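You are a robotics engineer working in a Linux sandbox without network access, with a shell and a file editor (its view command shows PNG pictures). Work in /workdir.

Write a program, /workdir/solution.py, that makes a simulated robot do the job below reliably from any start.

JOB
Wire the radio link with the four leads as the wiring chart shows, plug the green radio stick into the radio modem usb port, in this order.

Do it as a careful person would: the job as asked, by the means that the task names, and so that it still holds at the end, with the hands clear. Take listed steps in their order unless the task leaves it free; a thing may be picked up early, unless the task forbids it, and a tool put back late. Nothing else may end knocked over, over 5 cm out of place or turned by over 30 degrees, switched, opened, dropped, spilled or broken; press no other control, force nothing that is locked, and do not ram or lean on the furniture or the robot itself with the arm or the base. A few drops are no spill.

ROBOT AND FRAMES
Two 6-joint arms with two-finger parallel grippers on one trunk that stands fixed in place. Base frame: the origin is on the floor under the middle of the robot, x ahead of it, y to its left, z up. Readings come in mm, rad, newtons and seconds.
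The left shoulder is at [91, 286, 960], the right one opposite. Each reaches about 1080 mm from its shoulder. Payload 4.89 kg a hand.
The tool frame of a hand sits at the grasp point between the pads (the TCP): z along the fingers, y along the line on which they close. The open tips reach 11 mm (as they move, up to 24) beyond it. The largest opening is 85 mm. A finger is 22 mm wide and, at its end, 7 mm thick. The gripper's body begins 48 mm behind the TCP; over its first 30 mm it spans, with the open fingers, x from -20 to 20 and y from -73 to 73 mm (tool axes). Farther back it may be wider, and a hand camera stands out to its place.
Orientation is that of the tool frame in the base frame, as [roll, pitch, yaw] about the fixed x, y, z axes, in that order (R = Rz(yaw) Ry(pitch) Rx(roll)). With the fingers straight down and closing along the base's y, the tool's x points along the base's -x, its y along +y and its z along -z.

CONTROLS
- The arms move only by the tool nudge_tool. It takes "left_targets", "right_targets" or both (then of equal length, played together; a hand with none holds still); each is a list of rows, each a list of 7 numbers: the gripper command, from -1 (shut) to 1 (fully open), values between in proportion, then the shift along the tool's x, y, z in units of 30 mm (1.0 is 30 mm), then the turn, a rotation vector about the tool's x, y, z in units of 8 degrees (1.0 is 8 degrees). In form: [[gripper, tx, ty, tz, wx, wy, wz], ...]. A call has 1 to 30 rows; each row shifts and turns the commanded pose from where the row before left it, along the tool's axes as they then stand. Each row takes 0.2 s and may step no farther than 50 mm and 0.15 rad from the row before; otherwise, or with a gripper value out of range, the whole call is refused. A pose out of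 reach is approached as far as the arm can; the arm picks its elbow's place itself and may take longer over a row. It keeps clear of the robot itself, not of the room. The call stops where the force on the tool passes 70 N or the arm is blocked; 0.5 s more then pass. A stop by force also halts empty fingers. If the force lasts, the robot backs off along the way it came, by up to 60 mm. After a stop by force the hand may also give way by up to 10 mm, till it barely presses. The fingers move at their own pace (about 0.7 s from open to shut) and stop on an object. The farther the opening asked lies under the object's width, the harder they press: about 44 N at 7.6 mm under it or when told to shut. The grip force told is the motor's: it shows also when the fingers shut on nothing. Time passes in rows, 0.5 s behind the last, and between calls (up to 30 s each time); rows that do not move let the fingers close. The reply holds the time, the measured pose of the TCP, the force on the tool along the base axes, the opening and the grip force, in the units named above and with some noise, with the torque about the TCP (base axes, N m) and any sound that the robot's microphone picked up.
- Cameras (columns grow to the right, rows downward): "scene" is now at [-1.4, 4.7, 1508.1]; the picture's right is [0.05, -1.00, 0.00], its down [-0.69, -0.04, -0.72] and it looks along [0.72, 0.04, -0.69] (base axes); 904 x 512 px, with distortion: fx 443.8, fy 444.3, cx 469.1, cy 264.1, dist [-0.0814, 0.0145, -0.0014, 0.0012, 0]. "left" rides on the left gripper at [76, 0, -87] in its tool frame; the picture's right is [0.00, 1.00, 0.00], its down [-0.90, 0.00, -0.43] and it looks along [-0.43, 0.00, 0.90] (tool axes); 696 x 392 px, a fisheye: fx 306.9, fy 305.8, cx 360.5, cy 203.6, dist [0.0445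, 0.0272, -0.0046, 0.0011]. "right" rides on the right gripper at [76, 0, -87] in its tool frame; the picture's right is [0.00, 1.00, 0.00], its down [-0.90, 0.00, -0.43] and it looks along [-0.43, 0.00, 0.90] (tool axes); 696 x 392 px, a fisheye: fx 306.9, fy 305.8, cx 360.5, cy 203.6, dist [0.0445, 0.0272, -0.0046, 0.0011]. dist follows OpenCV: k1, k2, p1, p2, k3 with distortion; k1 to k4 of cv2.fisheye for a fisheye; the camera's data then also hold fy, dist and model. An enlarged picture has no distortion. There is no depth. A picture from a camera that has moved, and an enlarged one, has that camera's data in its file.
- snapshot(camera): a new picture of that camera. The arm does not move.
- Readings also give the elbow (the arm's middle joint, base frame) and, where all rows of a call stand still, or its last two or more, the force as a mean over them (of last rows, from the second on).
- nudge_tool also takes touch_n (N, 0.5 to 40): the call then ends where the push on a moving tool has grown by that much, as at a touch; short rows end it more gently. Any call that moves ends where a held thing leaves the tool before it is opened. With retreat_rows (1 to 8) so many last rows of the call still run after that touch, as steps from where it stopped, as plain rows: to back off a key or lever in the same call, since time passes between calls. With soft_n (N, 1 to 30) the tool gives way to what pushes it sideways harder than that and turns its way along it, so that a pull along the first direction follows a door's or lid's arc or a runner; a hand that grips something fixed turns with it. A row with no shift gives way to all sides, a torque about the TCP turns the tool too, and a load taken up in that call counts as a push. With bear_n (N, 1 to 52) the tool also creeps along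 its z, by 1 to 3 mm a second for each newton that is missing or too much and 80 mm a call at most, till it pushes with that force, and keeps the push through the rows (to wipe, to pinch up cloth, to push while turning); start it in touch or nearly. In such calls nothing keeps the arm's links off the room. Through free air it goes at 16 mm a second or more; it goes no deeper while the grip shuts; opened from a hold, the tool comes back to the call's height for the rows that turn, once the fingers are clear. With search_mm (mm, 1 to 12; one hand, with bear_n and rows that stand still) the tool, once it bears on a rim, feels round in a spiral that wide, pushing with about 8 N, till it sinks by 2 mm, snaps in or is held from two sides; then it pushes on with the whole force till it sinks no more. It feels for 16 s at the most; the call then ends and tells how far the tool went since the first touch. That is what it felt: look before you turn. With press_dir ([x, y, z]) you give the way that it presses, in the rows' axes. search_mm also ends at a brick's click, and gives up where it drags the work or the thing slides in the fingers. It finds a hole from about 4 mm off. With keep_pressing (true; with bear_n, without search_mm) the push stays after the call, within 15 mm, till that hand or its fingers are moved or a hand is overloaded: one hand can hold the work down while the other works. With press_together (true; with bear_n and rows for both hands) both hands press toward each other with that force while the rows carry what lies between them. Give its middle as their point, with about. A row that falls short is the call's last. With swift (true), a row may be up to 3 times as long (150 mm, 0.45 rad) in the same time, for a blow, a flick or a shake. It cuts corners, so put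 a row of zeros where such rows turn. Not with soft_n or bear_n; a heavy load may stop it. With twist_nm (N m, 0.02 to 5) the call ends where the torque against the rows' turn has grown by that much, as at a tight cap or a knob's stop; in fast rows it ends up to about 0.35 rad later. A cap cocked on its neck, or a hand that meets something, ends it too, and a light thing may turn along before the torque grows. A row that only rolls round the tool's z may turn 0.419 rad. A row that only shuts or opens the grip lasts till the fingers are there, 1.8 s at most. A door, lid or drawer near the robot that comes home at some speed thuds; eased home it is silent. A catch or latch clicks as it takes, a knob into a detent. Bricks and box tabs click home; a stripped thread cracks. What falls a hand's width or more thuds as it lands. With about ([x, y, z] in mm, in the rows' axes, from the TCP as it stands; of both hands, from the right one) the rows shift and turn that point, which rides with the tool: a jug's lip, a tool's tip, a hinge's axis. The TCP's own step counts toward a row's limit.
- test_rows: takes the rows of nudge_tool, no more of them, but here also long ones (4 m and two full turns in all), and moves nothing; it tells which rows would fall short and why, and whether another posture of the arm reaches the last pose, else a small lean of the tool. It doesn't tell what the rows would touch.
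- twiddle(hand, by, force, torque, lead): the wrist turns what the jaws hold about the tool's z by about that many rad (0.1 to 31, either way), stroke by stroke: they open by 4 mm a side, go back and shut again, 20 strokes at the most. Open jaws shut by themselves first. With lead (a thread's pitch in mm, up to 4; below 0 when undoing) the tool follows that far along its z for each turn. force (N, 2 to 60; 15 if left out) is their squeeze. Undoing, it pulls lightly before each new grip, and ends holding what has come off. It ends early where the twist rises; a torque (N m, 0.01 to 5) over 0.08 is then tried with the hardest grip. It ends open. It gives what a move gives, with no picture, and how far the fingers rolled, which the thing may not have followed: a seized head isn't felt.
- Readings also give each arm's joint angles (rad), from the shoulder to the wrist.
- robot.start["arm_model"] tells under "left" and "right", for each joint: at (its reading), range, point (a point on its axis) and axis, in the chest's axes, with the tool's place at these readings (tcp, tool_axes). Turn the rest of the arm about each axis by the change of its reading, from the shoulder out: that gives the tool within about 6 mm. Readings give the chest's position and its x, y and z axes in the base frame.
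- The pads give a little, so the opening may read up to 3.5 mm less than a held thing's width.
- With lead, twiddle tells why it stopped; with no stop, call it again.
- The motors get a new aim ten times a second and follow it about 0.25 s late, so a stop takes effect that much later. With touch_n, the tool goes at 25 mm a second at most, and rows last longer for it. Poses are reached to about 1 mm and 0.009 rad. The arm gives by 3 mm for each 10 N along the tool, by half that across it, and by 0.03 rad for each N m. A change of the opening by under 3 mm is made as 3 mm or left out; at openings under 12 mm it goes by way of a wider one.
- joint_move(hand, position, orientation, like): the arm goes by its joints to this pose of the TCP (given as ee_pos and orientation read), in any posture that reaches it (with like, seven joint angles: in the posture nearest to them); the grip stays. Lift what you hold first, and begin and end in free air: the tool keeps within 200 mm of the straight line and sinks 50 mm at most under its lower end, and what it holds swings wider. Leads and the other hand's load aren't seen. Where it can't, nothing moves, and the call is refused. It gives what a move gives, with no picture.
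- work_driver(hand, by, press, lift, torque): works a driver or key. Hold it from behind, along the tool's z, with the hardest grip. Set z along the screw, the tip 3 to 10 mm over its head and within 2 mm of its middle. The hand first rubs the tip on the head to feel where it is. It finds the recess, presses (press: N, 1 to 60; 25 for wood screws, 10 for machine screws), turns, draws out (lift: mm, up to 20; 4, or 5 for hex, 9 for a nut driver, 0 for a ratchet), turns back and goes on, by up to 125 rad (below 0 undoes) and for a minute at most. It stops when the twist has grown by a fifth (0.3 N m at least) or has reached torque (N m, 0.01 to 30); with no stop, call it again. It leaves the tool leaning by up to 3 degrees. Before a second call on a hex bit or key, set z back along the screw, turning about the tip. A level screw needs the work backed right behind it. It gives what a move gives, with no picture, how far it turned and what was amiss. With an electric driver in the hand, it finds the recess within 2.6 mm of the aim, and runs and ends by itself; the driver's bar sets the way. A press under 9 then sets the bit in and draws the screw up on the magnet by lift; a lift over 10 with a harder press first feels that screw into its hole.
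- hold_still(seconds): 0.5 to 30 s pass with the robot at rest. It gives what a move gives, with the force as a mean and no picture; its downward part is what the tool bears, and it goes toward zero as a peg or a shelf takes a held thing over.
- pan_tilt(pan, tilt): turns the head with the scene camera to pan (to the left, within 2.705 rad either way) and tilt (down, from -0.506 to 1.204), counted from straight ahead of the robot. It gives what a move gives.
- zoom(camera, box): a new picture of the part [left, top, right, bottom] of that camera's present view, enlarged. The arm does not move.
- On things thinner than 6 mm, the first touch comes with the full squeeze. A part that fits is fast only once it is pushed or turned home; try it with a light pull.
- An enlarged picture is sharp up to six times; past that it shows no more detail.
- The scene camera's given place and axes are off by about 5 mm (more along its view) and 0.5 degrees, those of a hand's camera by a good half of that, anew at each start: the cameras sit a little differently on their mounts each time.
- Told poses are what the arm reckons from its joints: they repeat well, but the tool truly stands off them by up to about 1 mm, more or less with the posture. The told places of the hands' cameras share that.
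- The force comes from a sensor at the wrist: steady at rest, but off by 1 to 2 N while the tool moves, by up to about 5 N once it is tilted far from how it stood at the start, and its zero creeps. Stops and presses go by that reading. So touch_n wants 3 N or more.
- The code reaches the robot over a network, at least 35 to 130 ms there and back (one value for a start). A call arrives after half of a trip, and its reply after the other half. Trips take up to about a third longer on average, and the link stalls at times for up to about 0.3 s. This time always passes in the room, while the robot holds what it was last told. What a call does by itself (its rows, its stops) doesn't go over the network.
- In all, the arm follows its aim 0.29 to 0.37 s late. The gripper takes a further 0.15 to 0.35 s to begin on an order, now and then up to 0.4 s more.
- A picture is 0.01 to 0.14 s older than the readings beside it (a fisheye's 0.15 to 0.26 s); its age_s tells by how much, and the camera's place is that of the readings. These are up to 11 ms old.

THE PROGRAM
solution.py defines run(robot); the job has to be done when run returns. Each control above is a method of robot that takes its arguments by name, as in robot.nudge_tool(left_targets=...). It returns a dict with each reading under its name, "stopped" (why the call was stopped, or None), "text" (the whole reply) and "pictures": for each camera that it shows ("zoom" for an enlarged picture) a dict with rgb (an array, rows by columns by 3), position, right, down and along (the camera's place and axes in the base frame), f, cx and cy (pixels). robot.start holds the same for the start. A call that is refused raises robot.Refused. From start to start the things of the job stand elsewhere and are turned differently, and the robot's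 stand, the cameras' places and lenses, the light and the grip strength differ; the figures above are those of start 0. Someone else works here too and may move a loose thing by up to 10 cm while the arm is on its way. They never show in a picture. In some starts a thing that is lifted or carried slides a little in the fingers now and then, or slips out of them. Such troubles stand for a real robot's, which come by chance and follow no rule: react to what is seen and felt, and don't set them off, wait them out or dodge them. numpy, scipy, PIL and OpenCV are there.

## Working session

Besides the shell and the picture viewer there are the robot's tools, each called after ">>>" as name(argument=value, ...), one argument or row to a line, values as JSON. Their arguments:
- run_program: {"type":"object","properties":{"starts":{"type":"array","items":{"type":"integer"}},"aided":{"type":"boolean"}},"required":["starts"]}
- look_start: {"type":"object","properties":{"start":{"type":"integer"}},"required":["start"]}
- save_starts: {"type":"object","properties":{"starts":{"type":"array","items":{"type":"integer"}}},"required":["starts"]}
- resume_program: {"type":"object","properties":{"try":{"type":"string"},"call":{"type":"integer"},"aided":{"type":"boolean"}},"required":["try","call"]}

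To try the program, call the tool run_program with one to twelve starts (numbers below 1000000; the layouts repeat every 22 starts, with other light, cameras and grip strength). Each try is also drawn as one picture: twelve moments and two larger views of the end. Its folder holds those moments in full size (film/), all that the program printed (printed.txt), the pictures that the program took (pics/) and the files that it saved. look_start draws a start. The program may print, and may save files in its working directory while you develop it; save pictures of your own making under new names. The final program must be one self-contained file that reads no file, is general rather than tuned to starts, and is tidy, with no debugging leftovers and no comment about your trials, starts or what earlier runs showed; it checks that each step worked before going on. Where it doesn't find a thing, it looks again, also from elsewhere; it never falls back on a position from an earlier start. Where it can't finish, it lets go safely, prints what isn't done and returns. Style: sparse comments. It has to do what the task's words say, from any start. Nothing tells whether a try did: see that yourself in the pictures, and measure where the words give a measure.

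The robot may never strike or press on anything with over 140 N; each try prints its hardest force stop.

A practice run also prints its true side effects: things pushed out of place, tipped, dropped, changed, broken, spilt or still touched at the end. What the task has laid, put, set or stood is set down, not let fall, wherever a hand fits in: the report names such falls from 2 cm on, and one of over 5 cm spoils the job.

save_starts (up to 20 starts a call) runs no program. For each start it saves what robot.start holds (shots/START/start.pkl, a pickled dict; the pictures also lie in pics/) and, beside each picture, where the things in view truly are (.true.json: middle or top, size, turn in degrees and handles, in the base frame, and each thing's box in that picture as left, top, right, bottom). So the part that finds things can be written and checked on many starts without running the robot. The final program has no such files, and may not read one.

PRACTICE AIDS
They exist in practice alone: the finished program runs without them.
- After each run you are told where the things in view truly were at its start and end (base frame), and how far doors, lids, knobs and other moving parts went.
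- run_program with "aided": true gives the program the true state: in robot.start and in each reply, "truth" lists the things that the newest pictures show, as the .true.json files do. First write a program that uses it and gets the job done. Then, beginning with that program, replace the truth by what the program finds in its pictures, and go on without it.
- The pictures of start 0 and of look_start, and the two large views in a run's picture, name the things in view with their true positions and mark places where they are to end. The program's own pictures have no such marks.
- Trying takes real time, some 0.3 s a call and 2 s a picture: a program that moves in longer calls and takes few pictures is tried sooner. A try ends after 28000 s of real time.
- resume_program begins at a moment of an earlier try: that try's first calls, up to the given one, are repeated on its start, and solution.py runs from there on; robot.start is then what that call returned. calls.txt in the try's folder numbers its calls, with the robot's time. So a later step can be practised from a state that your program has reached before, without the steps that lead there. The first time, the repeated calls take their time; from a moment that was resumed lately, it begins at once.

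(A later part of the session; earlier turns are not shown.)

>>> run_program(
  starts=[66,78,79,80,81,82,83,84,85,86,87,88],
)

```text
start 66: the program ran to its end; ended at 920 s after 443 calls; force stops 0; side effects: none; picture: runs/038_start66/film.png
truly, at the start (base frame, mm): blue network lead middle [738.0, 422.0, 743.0]; blue network plug middle [855.0, 400.0, 747.0], turned -127.0 degrees; blue network plug middle [792.0, 317.0, 747.0], turned -127.0 degrees; red trigger lead middle [682.0, 144.0, 743.0]; red trigger plug middle [783.0, 205.0, 747.0], turned -85.0 degrees; red trigger plug middle [793.0, 101.0, 747.0], turned -85.0 degrees; black power lead middle [613.0, 73.0, 744.0]; black power plug middle [705.0, 147.0, 748.0], turned -76.0 degrees; black power plug middle [726.0, 46.0, 747.0], turned -75.0 degrees; yellow network lead middle [682.0, -231.0, 743.0]; yellow network plug middle [772.0, -155.0, 747.0], turned -76.0 degrees; yellow network plug middle [798.0, -256.0, 747.0], turned -76.0 degrees; green radio stick middle [998.0, 486.0, 748.0], turned -68.0 degrees
truly, at the end (base frame, mm): blue network lead middle [777.0, -14.0, 762.0]; blue network plug middle [881.0, 41.0, 780.0], turned -90.0 degrees; blue network plug middle [880.0, -68.0, 780.0], turned -90.0 degrees; red trigger lead middle [776.0, -150.0, 760.0]; red trigger plug middle [881.0, -112.0, 780.0], turned -90.0 degrees; red trigger plug middle [881.0, -186.0, 780.0], turned -90.0 degrees; black power lead middle [776.0, 306.0, 761.0]; black power plug middle [879.0, 338.0, 780.0], turned -90.0 degrees; black power plug middle [879.0, 268.0, 780.0], turned -90.0 degrees; yellow network lead middle [777.0, 133.0, 761.0]; yellow network plug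 middle [881.0, 185.0, 780.0], turned -90.0 degrees; yellow network plug middle [881.0, 81.0, 780.0], turned -90.0 degrees; green radio stick middle [865.0, 227.0, 780.0], turned -90.0 degrees
truly, parts that move: top tool drawer unit drawer slides from 0 (shut) to 405 (open) mm: 0 at the start, 0 to 0 on the way, 0 at the end

start 78: the program ran to its end; ended at 922 s after 430 calls; force stops 0; side effects: none; picture: runs/038_start78/film.png
truly, at the start (base frame, mm): blue network lead middle [729.0, 256.0, 743.0]; blue network plug middle [847.0, 267.0, 747.0], turned -111.0 degrees; blue network plug middle [810.0, 170.0, 747.0], turned -111.0 degrees; red trigger lead middle [677.0, 155.0, 744.0]; red trigger plug middle [781.0, 212.0, 748.0], turned -85.0 degrees; red trigger plug middle [785.0, 108.0, 747.0], turned -87.0 degrees; black power lead middle [674.0, 18.0, 743.0]; black power plug middle [785.0, 54.0, 747.0], turned -98.0 degrees; black power plug middle [770.0, -49.0, 747.0], turned -98.0 degrees; yellow network lead middle [664.0, -162.0, 743.0]; yellow network plug middle [765.0, -99.0, 747.0], turned -84.0 degrees; yellow network plug middle [776.0, -202.0, 747.0], turned -84.0 degrees; green radio stick middle [863.0, 489.0, 748.0], turned -96.0 degrees; yellow cleaning cloth middle [819.0, 708.0, 851.0], its own corners [[948.0, 849.0, 851.0], [688.0, 839.0, 851.0], [695.0, 576.0, 851.0], [954.0, 586.0, 852.0]], 100% lying open
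truly, at the end (base frame, mm): blue network lead middle [777.0, -14.0, 762.0]; blue network plug middle [880.0, 41.0, 780.0], turned -90.0 degrees; blue network plug middle [880.0, -68.0, 780.0], turned -90.0 degrees; red trigger lead middle [777.0, -150.0, 760.0]; red trigger plug middle [881.0, -112.0, 780.0], turned -90.0 degrees; red trigger plug middle [881.0, -186.0, 780.0], turned -90.0 degrees; black power lead middle [776.0, 304.0, 761.0]; black power plug middle [879.0, 338.0, 780.0], turned -90.0 degrees; black power plug middle [879.0, 268.0, 780.0], turned -90.0 degrees; yellow network lead middle [777.0, 133.0, 761.0]; yellow network plug middle [881.0, 186.0, 780.0], turned -90.0 degrees; yellow network plug middle [881.0, 81.0, 780.0], turned -90.0 degrees; green radio stick middle [865.0, 226.0, 780.0], turned -90.0 degrees; radio modem usb port middle [901.0, 227.0, 780.0], turned -90.0 degrees
truly, parts that move: top tool drawer unit drawer slides from 0 (shut) to 405 (open) mm: 0 at the start, 0 to 0 on the way, 0 at the end

start 79: the program ran to its end; ended at 831 s after 396 calls; force stops 0; side effects: none; picture: runs/038_start79/film.png
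truly, at the start (base frame, mm): blue network lead middle [611.0, 277.0, 743.0]; blue network plug middle [711.0, 340.0, 747.0], turned -84.0 degrees; blue network plug middle [722.0, 236.0, 747.0], turned -84.0 degrees; red trigger lead middle [709.0, 293.0, 752.0]; red trigger plug middle [806.0, 359.0, 747.0], turned -83.0 degrees; red trigger plug middle [819.0, 256.0, 747.0], turned -83.0 degrees; black power lead middle [641.0, 61.0, 743.0]; black power plug middle [744.0, 117.0, 747.0], turned -88.0 degrees; black power plug middle [748.0, 13.0, 747.0], turned -88.0 degrees; yellow network lead middle [720.0, -119.0, 743.0]; yellow network plug middle [815.0, -47.0, 747.0], turned -79.0 degrees; yellow network plug middle [835.0, -149.0, 747.0], turned -79.0 degrees; green radio stick middle [1027.0, 497.0, 748.0], turned -102.0 degrees; yellow cleaning cloth middle [819.0, 758.0, 851.0], its own corners [[948.0, 899.0, 851.0], [688.0, 889.0, 851.0], [695.0, 626.0, 851.0], [954.0, 636.0, 852.0]], 100% lying open
truly, at the end (base frame, mm): blue network lead middle [777.0, 36.0, 763.0]; blue network plug middle [881.0, 91.0, 780.0], turned -90.0 degrees; blue network plug middle [881.0, -18.0, 780.0], turned -90.0 degrees; red trigger lead middle [776.0, -102.0, 773.0]; red trigger plug middle [881.0, -62.0, 780.0], turned -90.0 degrees; red trigger plug middle [881.0, -136.0, 780.0], turned -90.0 degrees; black power lead middle [778.0, 365.0, 761.0]; black power plug middle [879.0, 388.0, 780.0], turned -90.0 degrees; black power plug middle [879.0, 317.0, 781.0], turned -89.0 degrees; yellow network lead middle [777.0, 184.0, 761.0]; yellow network plug middle [881.0, 236.0, 780.0], turned -90.0 degrees; yellow network plug middle [881.0, 131.0, 780.0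], turned -90.0 degrees; green radio stick middle [865.0, 277.0, 780.0], turned -90.0 degrees; radio modem usb port middle [901.0, 277.0, 780.0], turned -90.0 degrees
truly, parts that move: top tool drawer unit drawer slides from 0 (shut) to 405 (open) mm: 0 at the start, 0 to 0 on the way, 0 at the end

start 80: the program ran to its end; ended at 831 s after 411 calls; force stops 0; side effects: none; picture: runs/038_start80/film.png
truly, at the start (base frame, mm): blue network lead middle [599.0, 315.0, 742.0]; blue network plug middle [713.0, 348.0, 747.0], turned -100.0 degrees; blue network plug middle [695.0, 246.0, 747.0], turned -100.0 degrees; red trigger lead middle [727.0, 128.0, 743.0]; red trigger plug middle [821.0, 200.0, 747.0], turned -78.0 degrees; red trigger plug middle [843.0, 99.0, 747.0], turned -78.0 degrees; black power lead middle [685.0, -63.0, 744.0]; black power plug middle [744.0, 45.0, 747.0], turned -52.0 degrees; black power plug middle [794.0, -45.0, 748.0], turned -49.0 degrees; yellow network lead middle [728.0, -145.0, 745.0]; yellow network plug middle [836.0, -94.0, 747.0], turned -88.0 degrees; yellow network plug middle [834.0, -197.0, 747.0], turned -92.0 degrees; green radio stick middle [868.0, 427.0, 748.0], turned -105.0 degrees; yellow cleaning cloth middle [819.0, 708.0, 851.0], its own corners [[948.0, 849.0, 851.0], [688.0, 839.0, 851.0], [695.0, 576.0, 851.0], [954.0, 586.0, 852.0]], 100% lying open
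truly, at the end (base frame, mm): blue network lead middle [776.0, -14.0, 767.0]; blue network plug middle [880.0, 41.0, 780.0], turned -90.0 degrees; blue network plug middle [880.0, -68.0, 780.0], turned -90.0 degrees; red trigger lead middle [776.0, -149.0, 761.0]; red trigger plug middle [881.0, -112.0, 780.0], turned -90.0 degrees; red trigger plug middle [881.0, -186.0, 780.0], turned -90.0 degrees; black power lead middle [776.0, 303.0, 761.0]; black power plug middle [879.0, 338.0, 780.0], turned -90.0 degrees; black power plug middle [879.0, 268.0, 780.0], turned -90.0 degrees; yellow network lead middle [776.0, 133.0, 767.0]; yellow network plug middle [881.0, 81.0, 780.0], turned 90.0 degrees; yellow network plug middle [881.0, 186.0, 780.0], turned 90.0 degrees; green radio stick middle [865.0, 226.0, 780.0], turned -90.0 degrees; radio modem usb port middle [901.0, 227.0, 780.0], turned -90.0 degrees
truly, parts that move: top tool drawer unit drawer slides from 0 (shut) to 405 (open) mm: 0 at the start, 0 to 0 on the way, 0 at the end

start 81: the program ran to its end; ended at 948 s after 464 calls; force stops 0; side effects: none; picture: runs/038_start81/film.png
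truly, at the start (base frame, mm): blue network lead middle [700.0, 333.0, 743.0]; blue network plug middle [805.0, 388.0, 747.0], turned -88.0 degrees; blue network plug middle [808.0, 284.0, 747.0], turned -88.0 degrees; red trigger lead middle [730.0, 0.0, 743.0]; red trigger plug middle [809.0, 92.0, 747.0], turned -62.0 degrees; red trigger plug middle [845.0, -5.0, 747.0], turned -66.0 degrees; black power lead middle [632.0, 2.0, 744.0]; black power plug middle [725.0, 72.0, 747.0], turned -80.0 degrees; black power plug middle [745.0, -33.0, 748.0], turned -81.0 degrees; yellow network lead middle [664.0, -206.0, 743.0]; yellow network plug middle [728.0, -106.0, 747.0], turned -58.0 degrees; yellow network plug middle [782.0, -194.0, 747.0], turned -58.0 degrees; green radio stick middle [938.0, 437.0, 748.0], turned -104.0 degrees
truly, at the end (base frame, mm): blue network lead middle [777.0, -15.0, 766.0]; blue network plug middle [881.0, 42.0, 780.0], turned -90.0 degrees; blue network plug middle [880.0, -68.0, 780.0], turned -90.0 degrees; red trigger lead middle [776.0, -149.0, 761.0]; red trigger plug middle [881.0, -112.0, 780.0], turned -90.0 degrees; red trigger plug middle [881.0, -186.0, 780.0], turned -90.0 degrees; black power lead middle [777.0, 311.0, 761.0]; black power plug middle [879.0, 338.0, 780.0], turned -90.0 degrees; black power plug middle [879.0, 268.0, 781.0], turned -90.0 degrees; yellow network lead middle [777.0, 134.0, 761.0]; yellow network plug middle [881.0, 186.0, 780.0], turned -90.0 degrees; yellow network plug middle [881.0, 81.0, 780.0], turned -90.0 degrees; green radio stick middle [865.0, 227.0, 780.0], turned -90.0 degrees; radio modem usb port middle [901.0, 227.0, 780.0], turned -90.0 degrees
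truly, parts that move: top tool drawer unit drawer slides from 0 (shut) to 405 (open) mm: 0 at the start, 0 to 0 on the way, 0 at the end

start 82: the program ran to its end; ended at 891 s after 433 calls; force stops 0; side effects: none; picture: runs/038_start82/film.png
truly, at the start (base frame, mm): blue network lead middle [709.0, 378.0, 743.0]; blue network plug middle [822.0, 415.0, 747.0], turned -98.0 degrees; blue network plug middle [807.0, 312.0, 747.0], turned -98.0 degrees; red trigger lead middle [733.0, 78.0, 743.0]; red trigger plug middle [783.0, 186.0, 747.0], turned -50.0 degrees; red trigger plug middle [849.0, 106.0, 747.0], turned -50.0 degrees; black power lead middle [699.0, -44.0, 743.0]; black power plug middle [779.0, 32.0, 747.0], turned -66.0 degrees; black power plug middle [821.0, -63.0, 747.0], turned -66.0 degrees; yellow network lead middle [638.0, -162.0, 743.0]; yellow network plug middle [733.0, -92.0, 747.0], turned -80.0 degrees; yellow network plug middle [752.0, -194.0, 747.0], turned -80.0 degrees; green radio stick middle [913.0, 448.0, 748.0], turned -94.0 degrees
truly, at the end (base frame, mm): blue network lead middle [777.0, -13.0, 760.0]; blue network plug middle [881.0, 41.0, 780.0], turned -90.0 degrees; blue network plug middle [880.0, -68.0, 780.0], turned -90.0 degrees; red trigger lead middle [777.0, -147.0, 760.0]; red trigger plug middle [881.0, -112.0, 780.0], turned -90.0 degrees; red trigger plug middle [881.0, -186.0, 780.0], turned -90.0 degrees; black power lead middle [779.0, 320.0, 760.0]; black power plug middle [879.0, 338.0, 780.0], turned -90.0 degrees; black power plug middle [879.0, 268.0, 780.0], turned -90.0 degrees; yellow network lead middle [777.0, 134.0, 760.0]; yellow network plug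 middle [881.0, 185.0, 780.0], turned -90.0 degrees; yellow network plug middle [881.0, 81.0, 780.0], turned -90.0 degrees; green radio stick middle [865.0, 226.0, 780.0], turned -90.0 degrees; radio modem usb port middle [901.0, 227.0, 780.0], turned -90.0 degrees
truly, parts that move: top tool drawer unit drawer slides from 0 (shut) to 405 (open) mm: 0 at the start, 0 to 0 on the way, 0 at the end
Setback: something is in the fingers' way at the yellow plug

start 83: the program ran to its end; ended at 815 s after 400 calls; force stops 0; side effects: none; picture: runs/038_start83/film.png
truly, at the start (base frame, mm): blue network lead middle [656.0, 412.0, 743.0]; blue network plug middle [766.0, 456.0, 747.0], turned -94.0 degrees; blue network plug middle [758.0, 353.0, 747.0], turned -94.0 degrees; red trigger lead middle [698.0, 283.0, 743.0]; red trigger plug middle [815.0, 299.0, 747.0], turned -108.0 degrees; red trigger plug middle [783.0, 200.0, 747.0], turned -108.0 degrees; black power lead middle [656.0, 30.0, 744.0]; black power plug middle [755.0, 93.0, 747.0], turned -84.0 degrees; black power plug middle [765.0, -11.0, 748.0], turned -83.0 degrees; yellow network lead middle [752.0, 24.0, 743.0]; yellow network plug middle [865.0, 60.0, 747.0], turned -99.0 degrees; yellow network plug middle [849.0, -43.0, 747.0], turned -99.0 degrees; green radio stick middle [889.0, 508.0, 748.0], turned -78.0 degrees; yellow cleaning cloth middle [819.0, 758.0, 851.0], its own corners [[948.0, 899.0, 851.0], [688.0, 889.0, 851.0], [695.0, 626.0, 851.0], [954.0, 636.0, 852.0]], 100% lying open
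truly, at the end (base frame, mm): blue network lead middle [777.0, 37.0, 761.0]; blue network plug middle [881.0, 91.0, 780.0], turned -90.0 degrees; blue network plug middle [880.0, -18.0, 780.0], turned -90.0 degrees; red trigger lead middle [776.0, -99.0, 761.0]; red trigger plug middle [881.0, -62.0, 780.0], turned -90.0 degrees; red trigger plug middle [881.0, -136.0, 780.0], turned -90.0 degrees; black power lead middle [777.0, 363.0, 761.0]; black power plug middle [879.0, 388.0, 780.0], turned -90.0 degrees; black power plug middle [879.0, 318.0, 780.0], turned -90.0 degrees; yellow network lead middle [777.0, 184.0, 761.0]; yellow network plug middle [881.0, 236.0, 780.0], turned -90.0 degrees; yellow network plug middle [881.0, 131.0, 780.0], turned -90.0 degrees; green radio stick middle [865.0, 276.0, 780.0], turned -90.0 degrees; radio modem usb port middle [901.0, 277.0, 780.0], turned -90.0 degrees
truly, parts that move: top tool drawer unit drawer slides from 0 (shut) to 405 (open) mm: 0 at the start, 0 to 0 on the way, 0 at the end

start 84: the program ran to its end; ended at 910 s after 444 calls; force stops 0; side effects: none; picture: runs/038_start84/film.png
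truly, at the start (base frame, mm): blue network lead middle [797.0, 491.0, 743.0]; blue network plug middle [860.0, 391.0, 747.0], turned -174.0 degrees; blue network plug middle [757.0, 379.0, 747.0], turned -174.0 degrees; red trigger lead middle [595.0, 317.0, 745.0]; red trigger plug middle [706.0, 270.0, 747.0], turned -140.0 degrees; red trigger plug middle [625.0, 204.0, 747.0], turned -135.0 degrees; black power lead middle [526.0, 254.0, 743.0]; black power plug middle [644.0, 256.0, 747.0], turned -117.0 degrees; black power plug middle [597.0, 161.0, 747.0], turned -116.0 degrees; yellow network lead middle [394.0, 120.0, 743.0]; yellow network plug middle [461.0, 22.0, 747.0], turned -172.0 degrees; yellow network plug middle [358.0, 7.0, 747.0], turned -172.0 degrees; green radio stick middle [1036.0, 343.0, 748.0], turned -152.0 degrees
truly, at the end (base frame, mm): blue network lead middle [540.0, 149.0, 761.0]; blue network plug middle [652.0, 114.0, 780.0], turned -135.0 degrees; blue network plug middle [575.0, 36.0, 780.0], turned -135.0 degrees; red trigger lead middle [443.0, 53.0, 762.0]; red trigger plug middle [544.0, 5.0, 780.0], turned -135.0 degrees; red trigger plug middle [491.0, -47.0, 780.0], turned -135.0 degrees; black power lead middle [764.0, 373.0, 761.0]; black power plug middle [860.0, 325.0, 780.0], turned -135.0 degrees; black power plug middle [811.0, 275.0, 780.0], turned -135.0 degrees; yellow network lead middle [645.0, 254.0, 763.0]; yellow network plug middle [754.0, 216.0, 780.0], turned -135.0 degrees; yellow network plug middle [680.0, 142.0, 780.0], turned -135.0 degrees; green radio stick middle [772.0, 257.0, 781.0], turned -135.0 degrees; radio modem usb port middle [798.0, 231.0, 780.0], turned -135.0 degrees
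truly, parts that move: top tool drawer unit drawer slides from 0 (shut) to 405 (open) mm: 0 at the start, 0 to 0 on the way, 0 at the end
Setback: the yellow plug was caught or lost on its way

start 85: the program ran to its end; ended at 914 s after 426 calls; force stops 0; side effects: none; picture: runs/038_start85/film.png
truly, at the start (base frame, mm): blue network lead middle [664.0, 333.0, 743.0]; blue network plug middle [775.0, 374.0, 747.0], turned -96.0 degrees; blue network plug middle [764.0, 270.0, 747.0], turned -96.0 degrees; red trigger lead middle [747.0, 142.0, 743.0]; red trigger plug middle [848.0, 204.0, 747.0], turned -84.0 degrees; red trigger plug middle [858.0, 101.0, 747.0], turned -84.0 degrees; black power lead middle [661.0, -35.0, 743.0]; black power plug middle [722.0, 65.0, 747.0], turned -58.0 degrees; black power plug middle [778.0, -23.0, 747.0], turned -58.0 degrees; yellow network lead middle [706.0, -161.0, 743.0]; yellow network plug middle [825.0, -162.0, 747.0], turned -117.0 degrees; yellow network plug middle [778.0, -255.0, 747.0], turned -116.0 degrees; green radio stick middle [905.0, 478.0, 748.0], turned -77.0 degrees; yellow cleaning cloth middle [819.0, 708.0, 851.0], its own corners [[948.0, 849.0, 851.0], [688.0, 839.0, 851.0], [695.0, 576.0, 851.0], [954.0, 586.0, 852.0]], 100% lying open
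truly, at the end (base frame, mm): blue network lead middle [777.0, -13.0, 761.0]; blue network plug middle [880.0, 41.0, 780.0], turned -90.0 degrees; blue network plug middle [881.0, -68.0, 780.0], turned -90.0 degrees; red trigger lead middle [776.0, -149.0, 760.0]; red trigger plug middle [881.0, -112.0, 780.0], turned -90.0 degrees; red trigger plug middle [881.0, -186.0, 780.0], turned -90.0 degrees; black power lead middle [776.0, 303.0, 761.0]; black power plug middle [879.0, 338.0, 780.0], turned -90.0 degrees; black power plug middle [879.0, 268.0, 780.0], turned -90.0 degrees; yellow network lead middle [777.0, 134.0, 764.0]; yellow network plug middle [881.0, 185.0, 780.0], turned -90.0 degrees; yellow network plug middle [881.0, 81.0, 780.0], turned -90.0 degrees; green radio stick middle [865.0, 227.0, 780.0], turned -90.0 degrees; radio modem usb port middle [901.0, 227.0, 780.0], turned -90.0 degrees
truly, parts that move: top tool drawer unit drawer slides from 0 (shut) to 405 (open) mm: 0 at the start, 0 to 0 on the way, 0 at the end

start 86: the program ran to its end; ended at 836 s after 417 calls; force stops 0; side effects: none; picture: runs/038_start86/film.png
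truly, at the start (base frame, mm): blue network lead middle [630.0, 480.0, 743.0]; blue network plug middle [748.0, 463.0, 747.0], turned -124.0 degrees; blue network plug middle [688.0, 377.0, 748.0], turned -124.0 degrees; red trigger lead middle [686.0, 393.0, 743.0]; red trigger plug middle [779.0, 320.0, 747.0], turned -154.0 degrees; red trigger plug middle [686.0, 274.0, 747.0], turned -154.0 degrees; black power lead middle [547.0, 236.0, 743.0]; black power plug middle [621.0, 146.0, 747.0], turned -167.0 degrees; black power plug middle [520.0, 122.0, 747.0], turned -167.0 degrees; yellow network lead middle [346.0, 92.0, 743.0]; yellow network plug middle [454.0, 45.0, 747.0], turned -139.0 degrees; yellow network plug middle [375.0, -23.0, 747.0], turned -139.0 degrees
truly, at the end (base frame, mm): blue network lead middle [541.0, 149.0, 761.0]; blue network plug middle [652.0, 114.0, 780.0], turned -135.0 degrees; blue network plug middle [574.0, 36.0, 780.0], turned -135.0 degrees; red trigger lead middle [444.0, 53.0, 761.0]; red trigger plug middle [544.0, 5.0, 780.0], turned -135.0 degrees; red trigger plug middle [491.0, -47.0, 780.0], turned -135.0 degrees; black power lead middle [764.0, 373.0, 762.0]; black power plug middle [860.0, 325.0, 780.0], turned -135.0 degrees; black power plug middle [811.0, 275.0, 780.0], turned -135.0 degrees; yellow network lead middle [644.0, 253.0, 762.0]; yellow network plug middle [754.0, 216.0, 780.0], turned -135.0 degrees; yellow network plug middle [680.0, 143.0, 781.0], turned -135.0 degrees; green radio stick middle [772.0, 257.0, 781.0], turned -135.0 degrees; radio modem usb port middle [798.0, 231.0, 780.0], turned -135.0 degrees
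truly, parts that move: top tool drawer unit drawer slides from 0 (shut) to 405 (open) mm: 0 at the start, 0 to 0 on the way, 0 at the end; second tool drawer unit drawer slides from 0 (shut) to 405 (open) mm: 0 at the start, 0 to 0 on the way, 0 at the end

start 87: the program ran to its end; ended at 903 s after 423 calls; force stops 0; side effects: none; picture: runs/038_start87/film.png
truly, at the start (base frame, mm): blue network lead middle [710.0, 384.0, 743.0]; blue network plug middle [826.0, 360.0, 747.0], turned -128.0 degrees; blue network plug middle [762.0, 278.0, 747.0], turned -128.0 degrees; red trigger lead middle [731.0, 22.0, 745.0]; red trigger plug middle [822.0, 98.0, 747.0], turned -76.0 degrees; red trigger plug middle [848.0, -3.0, 747.0], turned -76.0 degrees; black power lead middle [734.0, 1.0, 743.0]; black power plug middle [838.0, 48.0, 747.0], turned -93.0 degrees; black power plug middle [839.0, -56.0, 747.0], turned -92.0 degrees; yellow network lead middle [652.0, -151.0, 743.0]; yellow network plug middle [769.0, -128.0, 747.0], turned -105.0 degrees; yellow network plug middle [742.0, -229.0, 747.0], turned -104.0 degrees; green radio stick middle [881.0, 436.0, 748.0], turned -73.0 degrees
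truly, at the end (base frame, mm): blue network lead middle [777.0, -13.0, 761.0]; blue network plug middle [881.0, 41.0, 780.0], turned -90.0 degrees; blue network plug middle [880.0, -68.0, 780.0], turned -90.0 degrees; red trigger lead middle [776.0, -152.0, 760.0]; red trigger plug middle [881.0, -112.0, 780.0], turned -90.0 degrees; red trigger plug middle [881.0, -186.0, 780.0], turned -90.0 degrees; black power lead middle [776.0, 303.0, 761.0]; black power plug middle [879.0, 338.0, 780.0], turned -90.0 degrees; black power plug middle [879.0, 268.0, 780.0], turned -90.0 degrees; yellow network lead middle [777.0, 133.0, 761.0]; yellow network plug middle [881.0, 185.0, 780.0], turned -90.0 degrees; yellow network plug middle [880.0, 81.0, 780.0], turned -90.0 degrees; green radio stick middle [865.0, 226.0, 780.0], turned -90.0 degrees; radio modem usb port middle [901.0, 227.0, 780.0], turned -90.0 degrees
truly, parts that move: top tool drawer unit drawer slides from 0 (shut) to 405 (open) mm: 0 at the start, 0 to 0 on the way, 0 at the end

start 88: the program ran to its end; ended at 852 s after 409 calls; force stops 0; side effects: none; picture: runs/038_start88/film.png
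truly, at the start (base frame, mm): blue network lead middle [738.0, 422.0, 743.0]; blue network plug middle [855.0, 400.0, 747.0], turned -127.0 degrees; blue network plug middle [792.0, 317.0, 747.0], turned -127.0 degrees; red trigger lead middle [682.0, 144.0, 743.0]; red trigger plug middle [783.0, 205.0, 747.0], turned -85.0 degrees; red trigger plug middle [793.0, 101.0, 747.0], turned -85.0 degrees; black power lead middle [613.0, 73.0, 744.0]; black power plug middle [705.0, 147.0, 748.0], turned -76.0 degrees; black power plug middle [726.0, 46.0, 747.0], turned -75.0 degrees; yellow network lead middle [682.0, -231.0, 743.0]; yellow network plug middle [772.0, -155.0, 747.0], turned -76.0 degrees; yellow network plug middle [798.0, -256.0, 747.0], turned -76.0 degrees; green radio stick middle [998.0, 486.0, 748.0], turned -68.0 degrees
truly, at the end (base frame, mm): blue network lead middle [777.0, -14.0, 763.0]; blue network plug middle [881.0, 41.0, 780.0], turned -90.0 degrees; blue network plug middle [880.0, -69.0, 780.0], turned -90.0 degrees; red trigger lead middle [776.0, -149.0, 761.0]; red trigger plug middle [881.0, -112.0, 780.0], turned -90.0 degrees; red trigger plug middle [881.0, -186.0, 780.0], turned -90.0 degrees; black power lead middle [776.0, 302.0, 761.0]; black power plug middle [879.0, 338.0, 780.0], turned -90.0 degrees; black power plug middle [879.0, 268.0, 780.0], turned -90.0 degrees; yellow network lead middle [777.0, 134.0, 761.0]; yellow network plug middle [881.0, 185.0, 780.0], turned -90.0 degrees; yellow network plug middle [881.0, 81.0, 780.0], turned -90.0 degrees; green radio stick middle [865.0, 226.0, 780.0], turned -90.0 degrees; radio modem usb port middle [901.0, 227.0, 780.0], turned -90.0 degrees
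truly, parts that move: top tool drawer unit drawer slides from 0 (shut) to 405 (open) mm: 0 at the start, 0 to 0 on the way, 0 at the end
```

```bash
cd /workdir && cp -r src old/src_038 && ls runs | tail -30
```

```text
035_start4
035_start5
035_start7
035_start8
035_start9
036_start5
037_start66
037_start67
037_start68
037_start69
037_start70
037_start71
037_start72
037_start73
037_start74
037_start75
037_start76
037_start77
038_start66
038_start78
038_start79
038_start80
038_start81
038_start82
038_start83
038_start84
038_start85
038_start86
038_start87
038_start88
```

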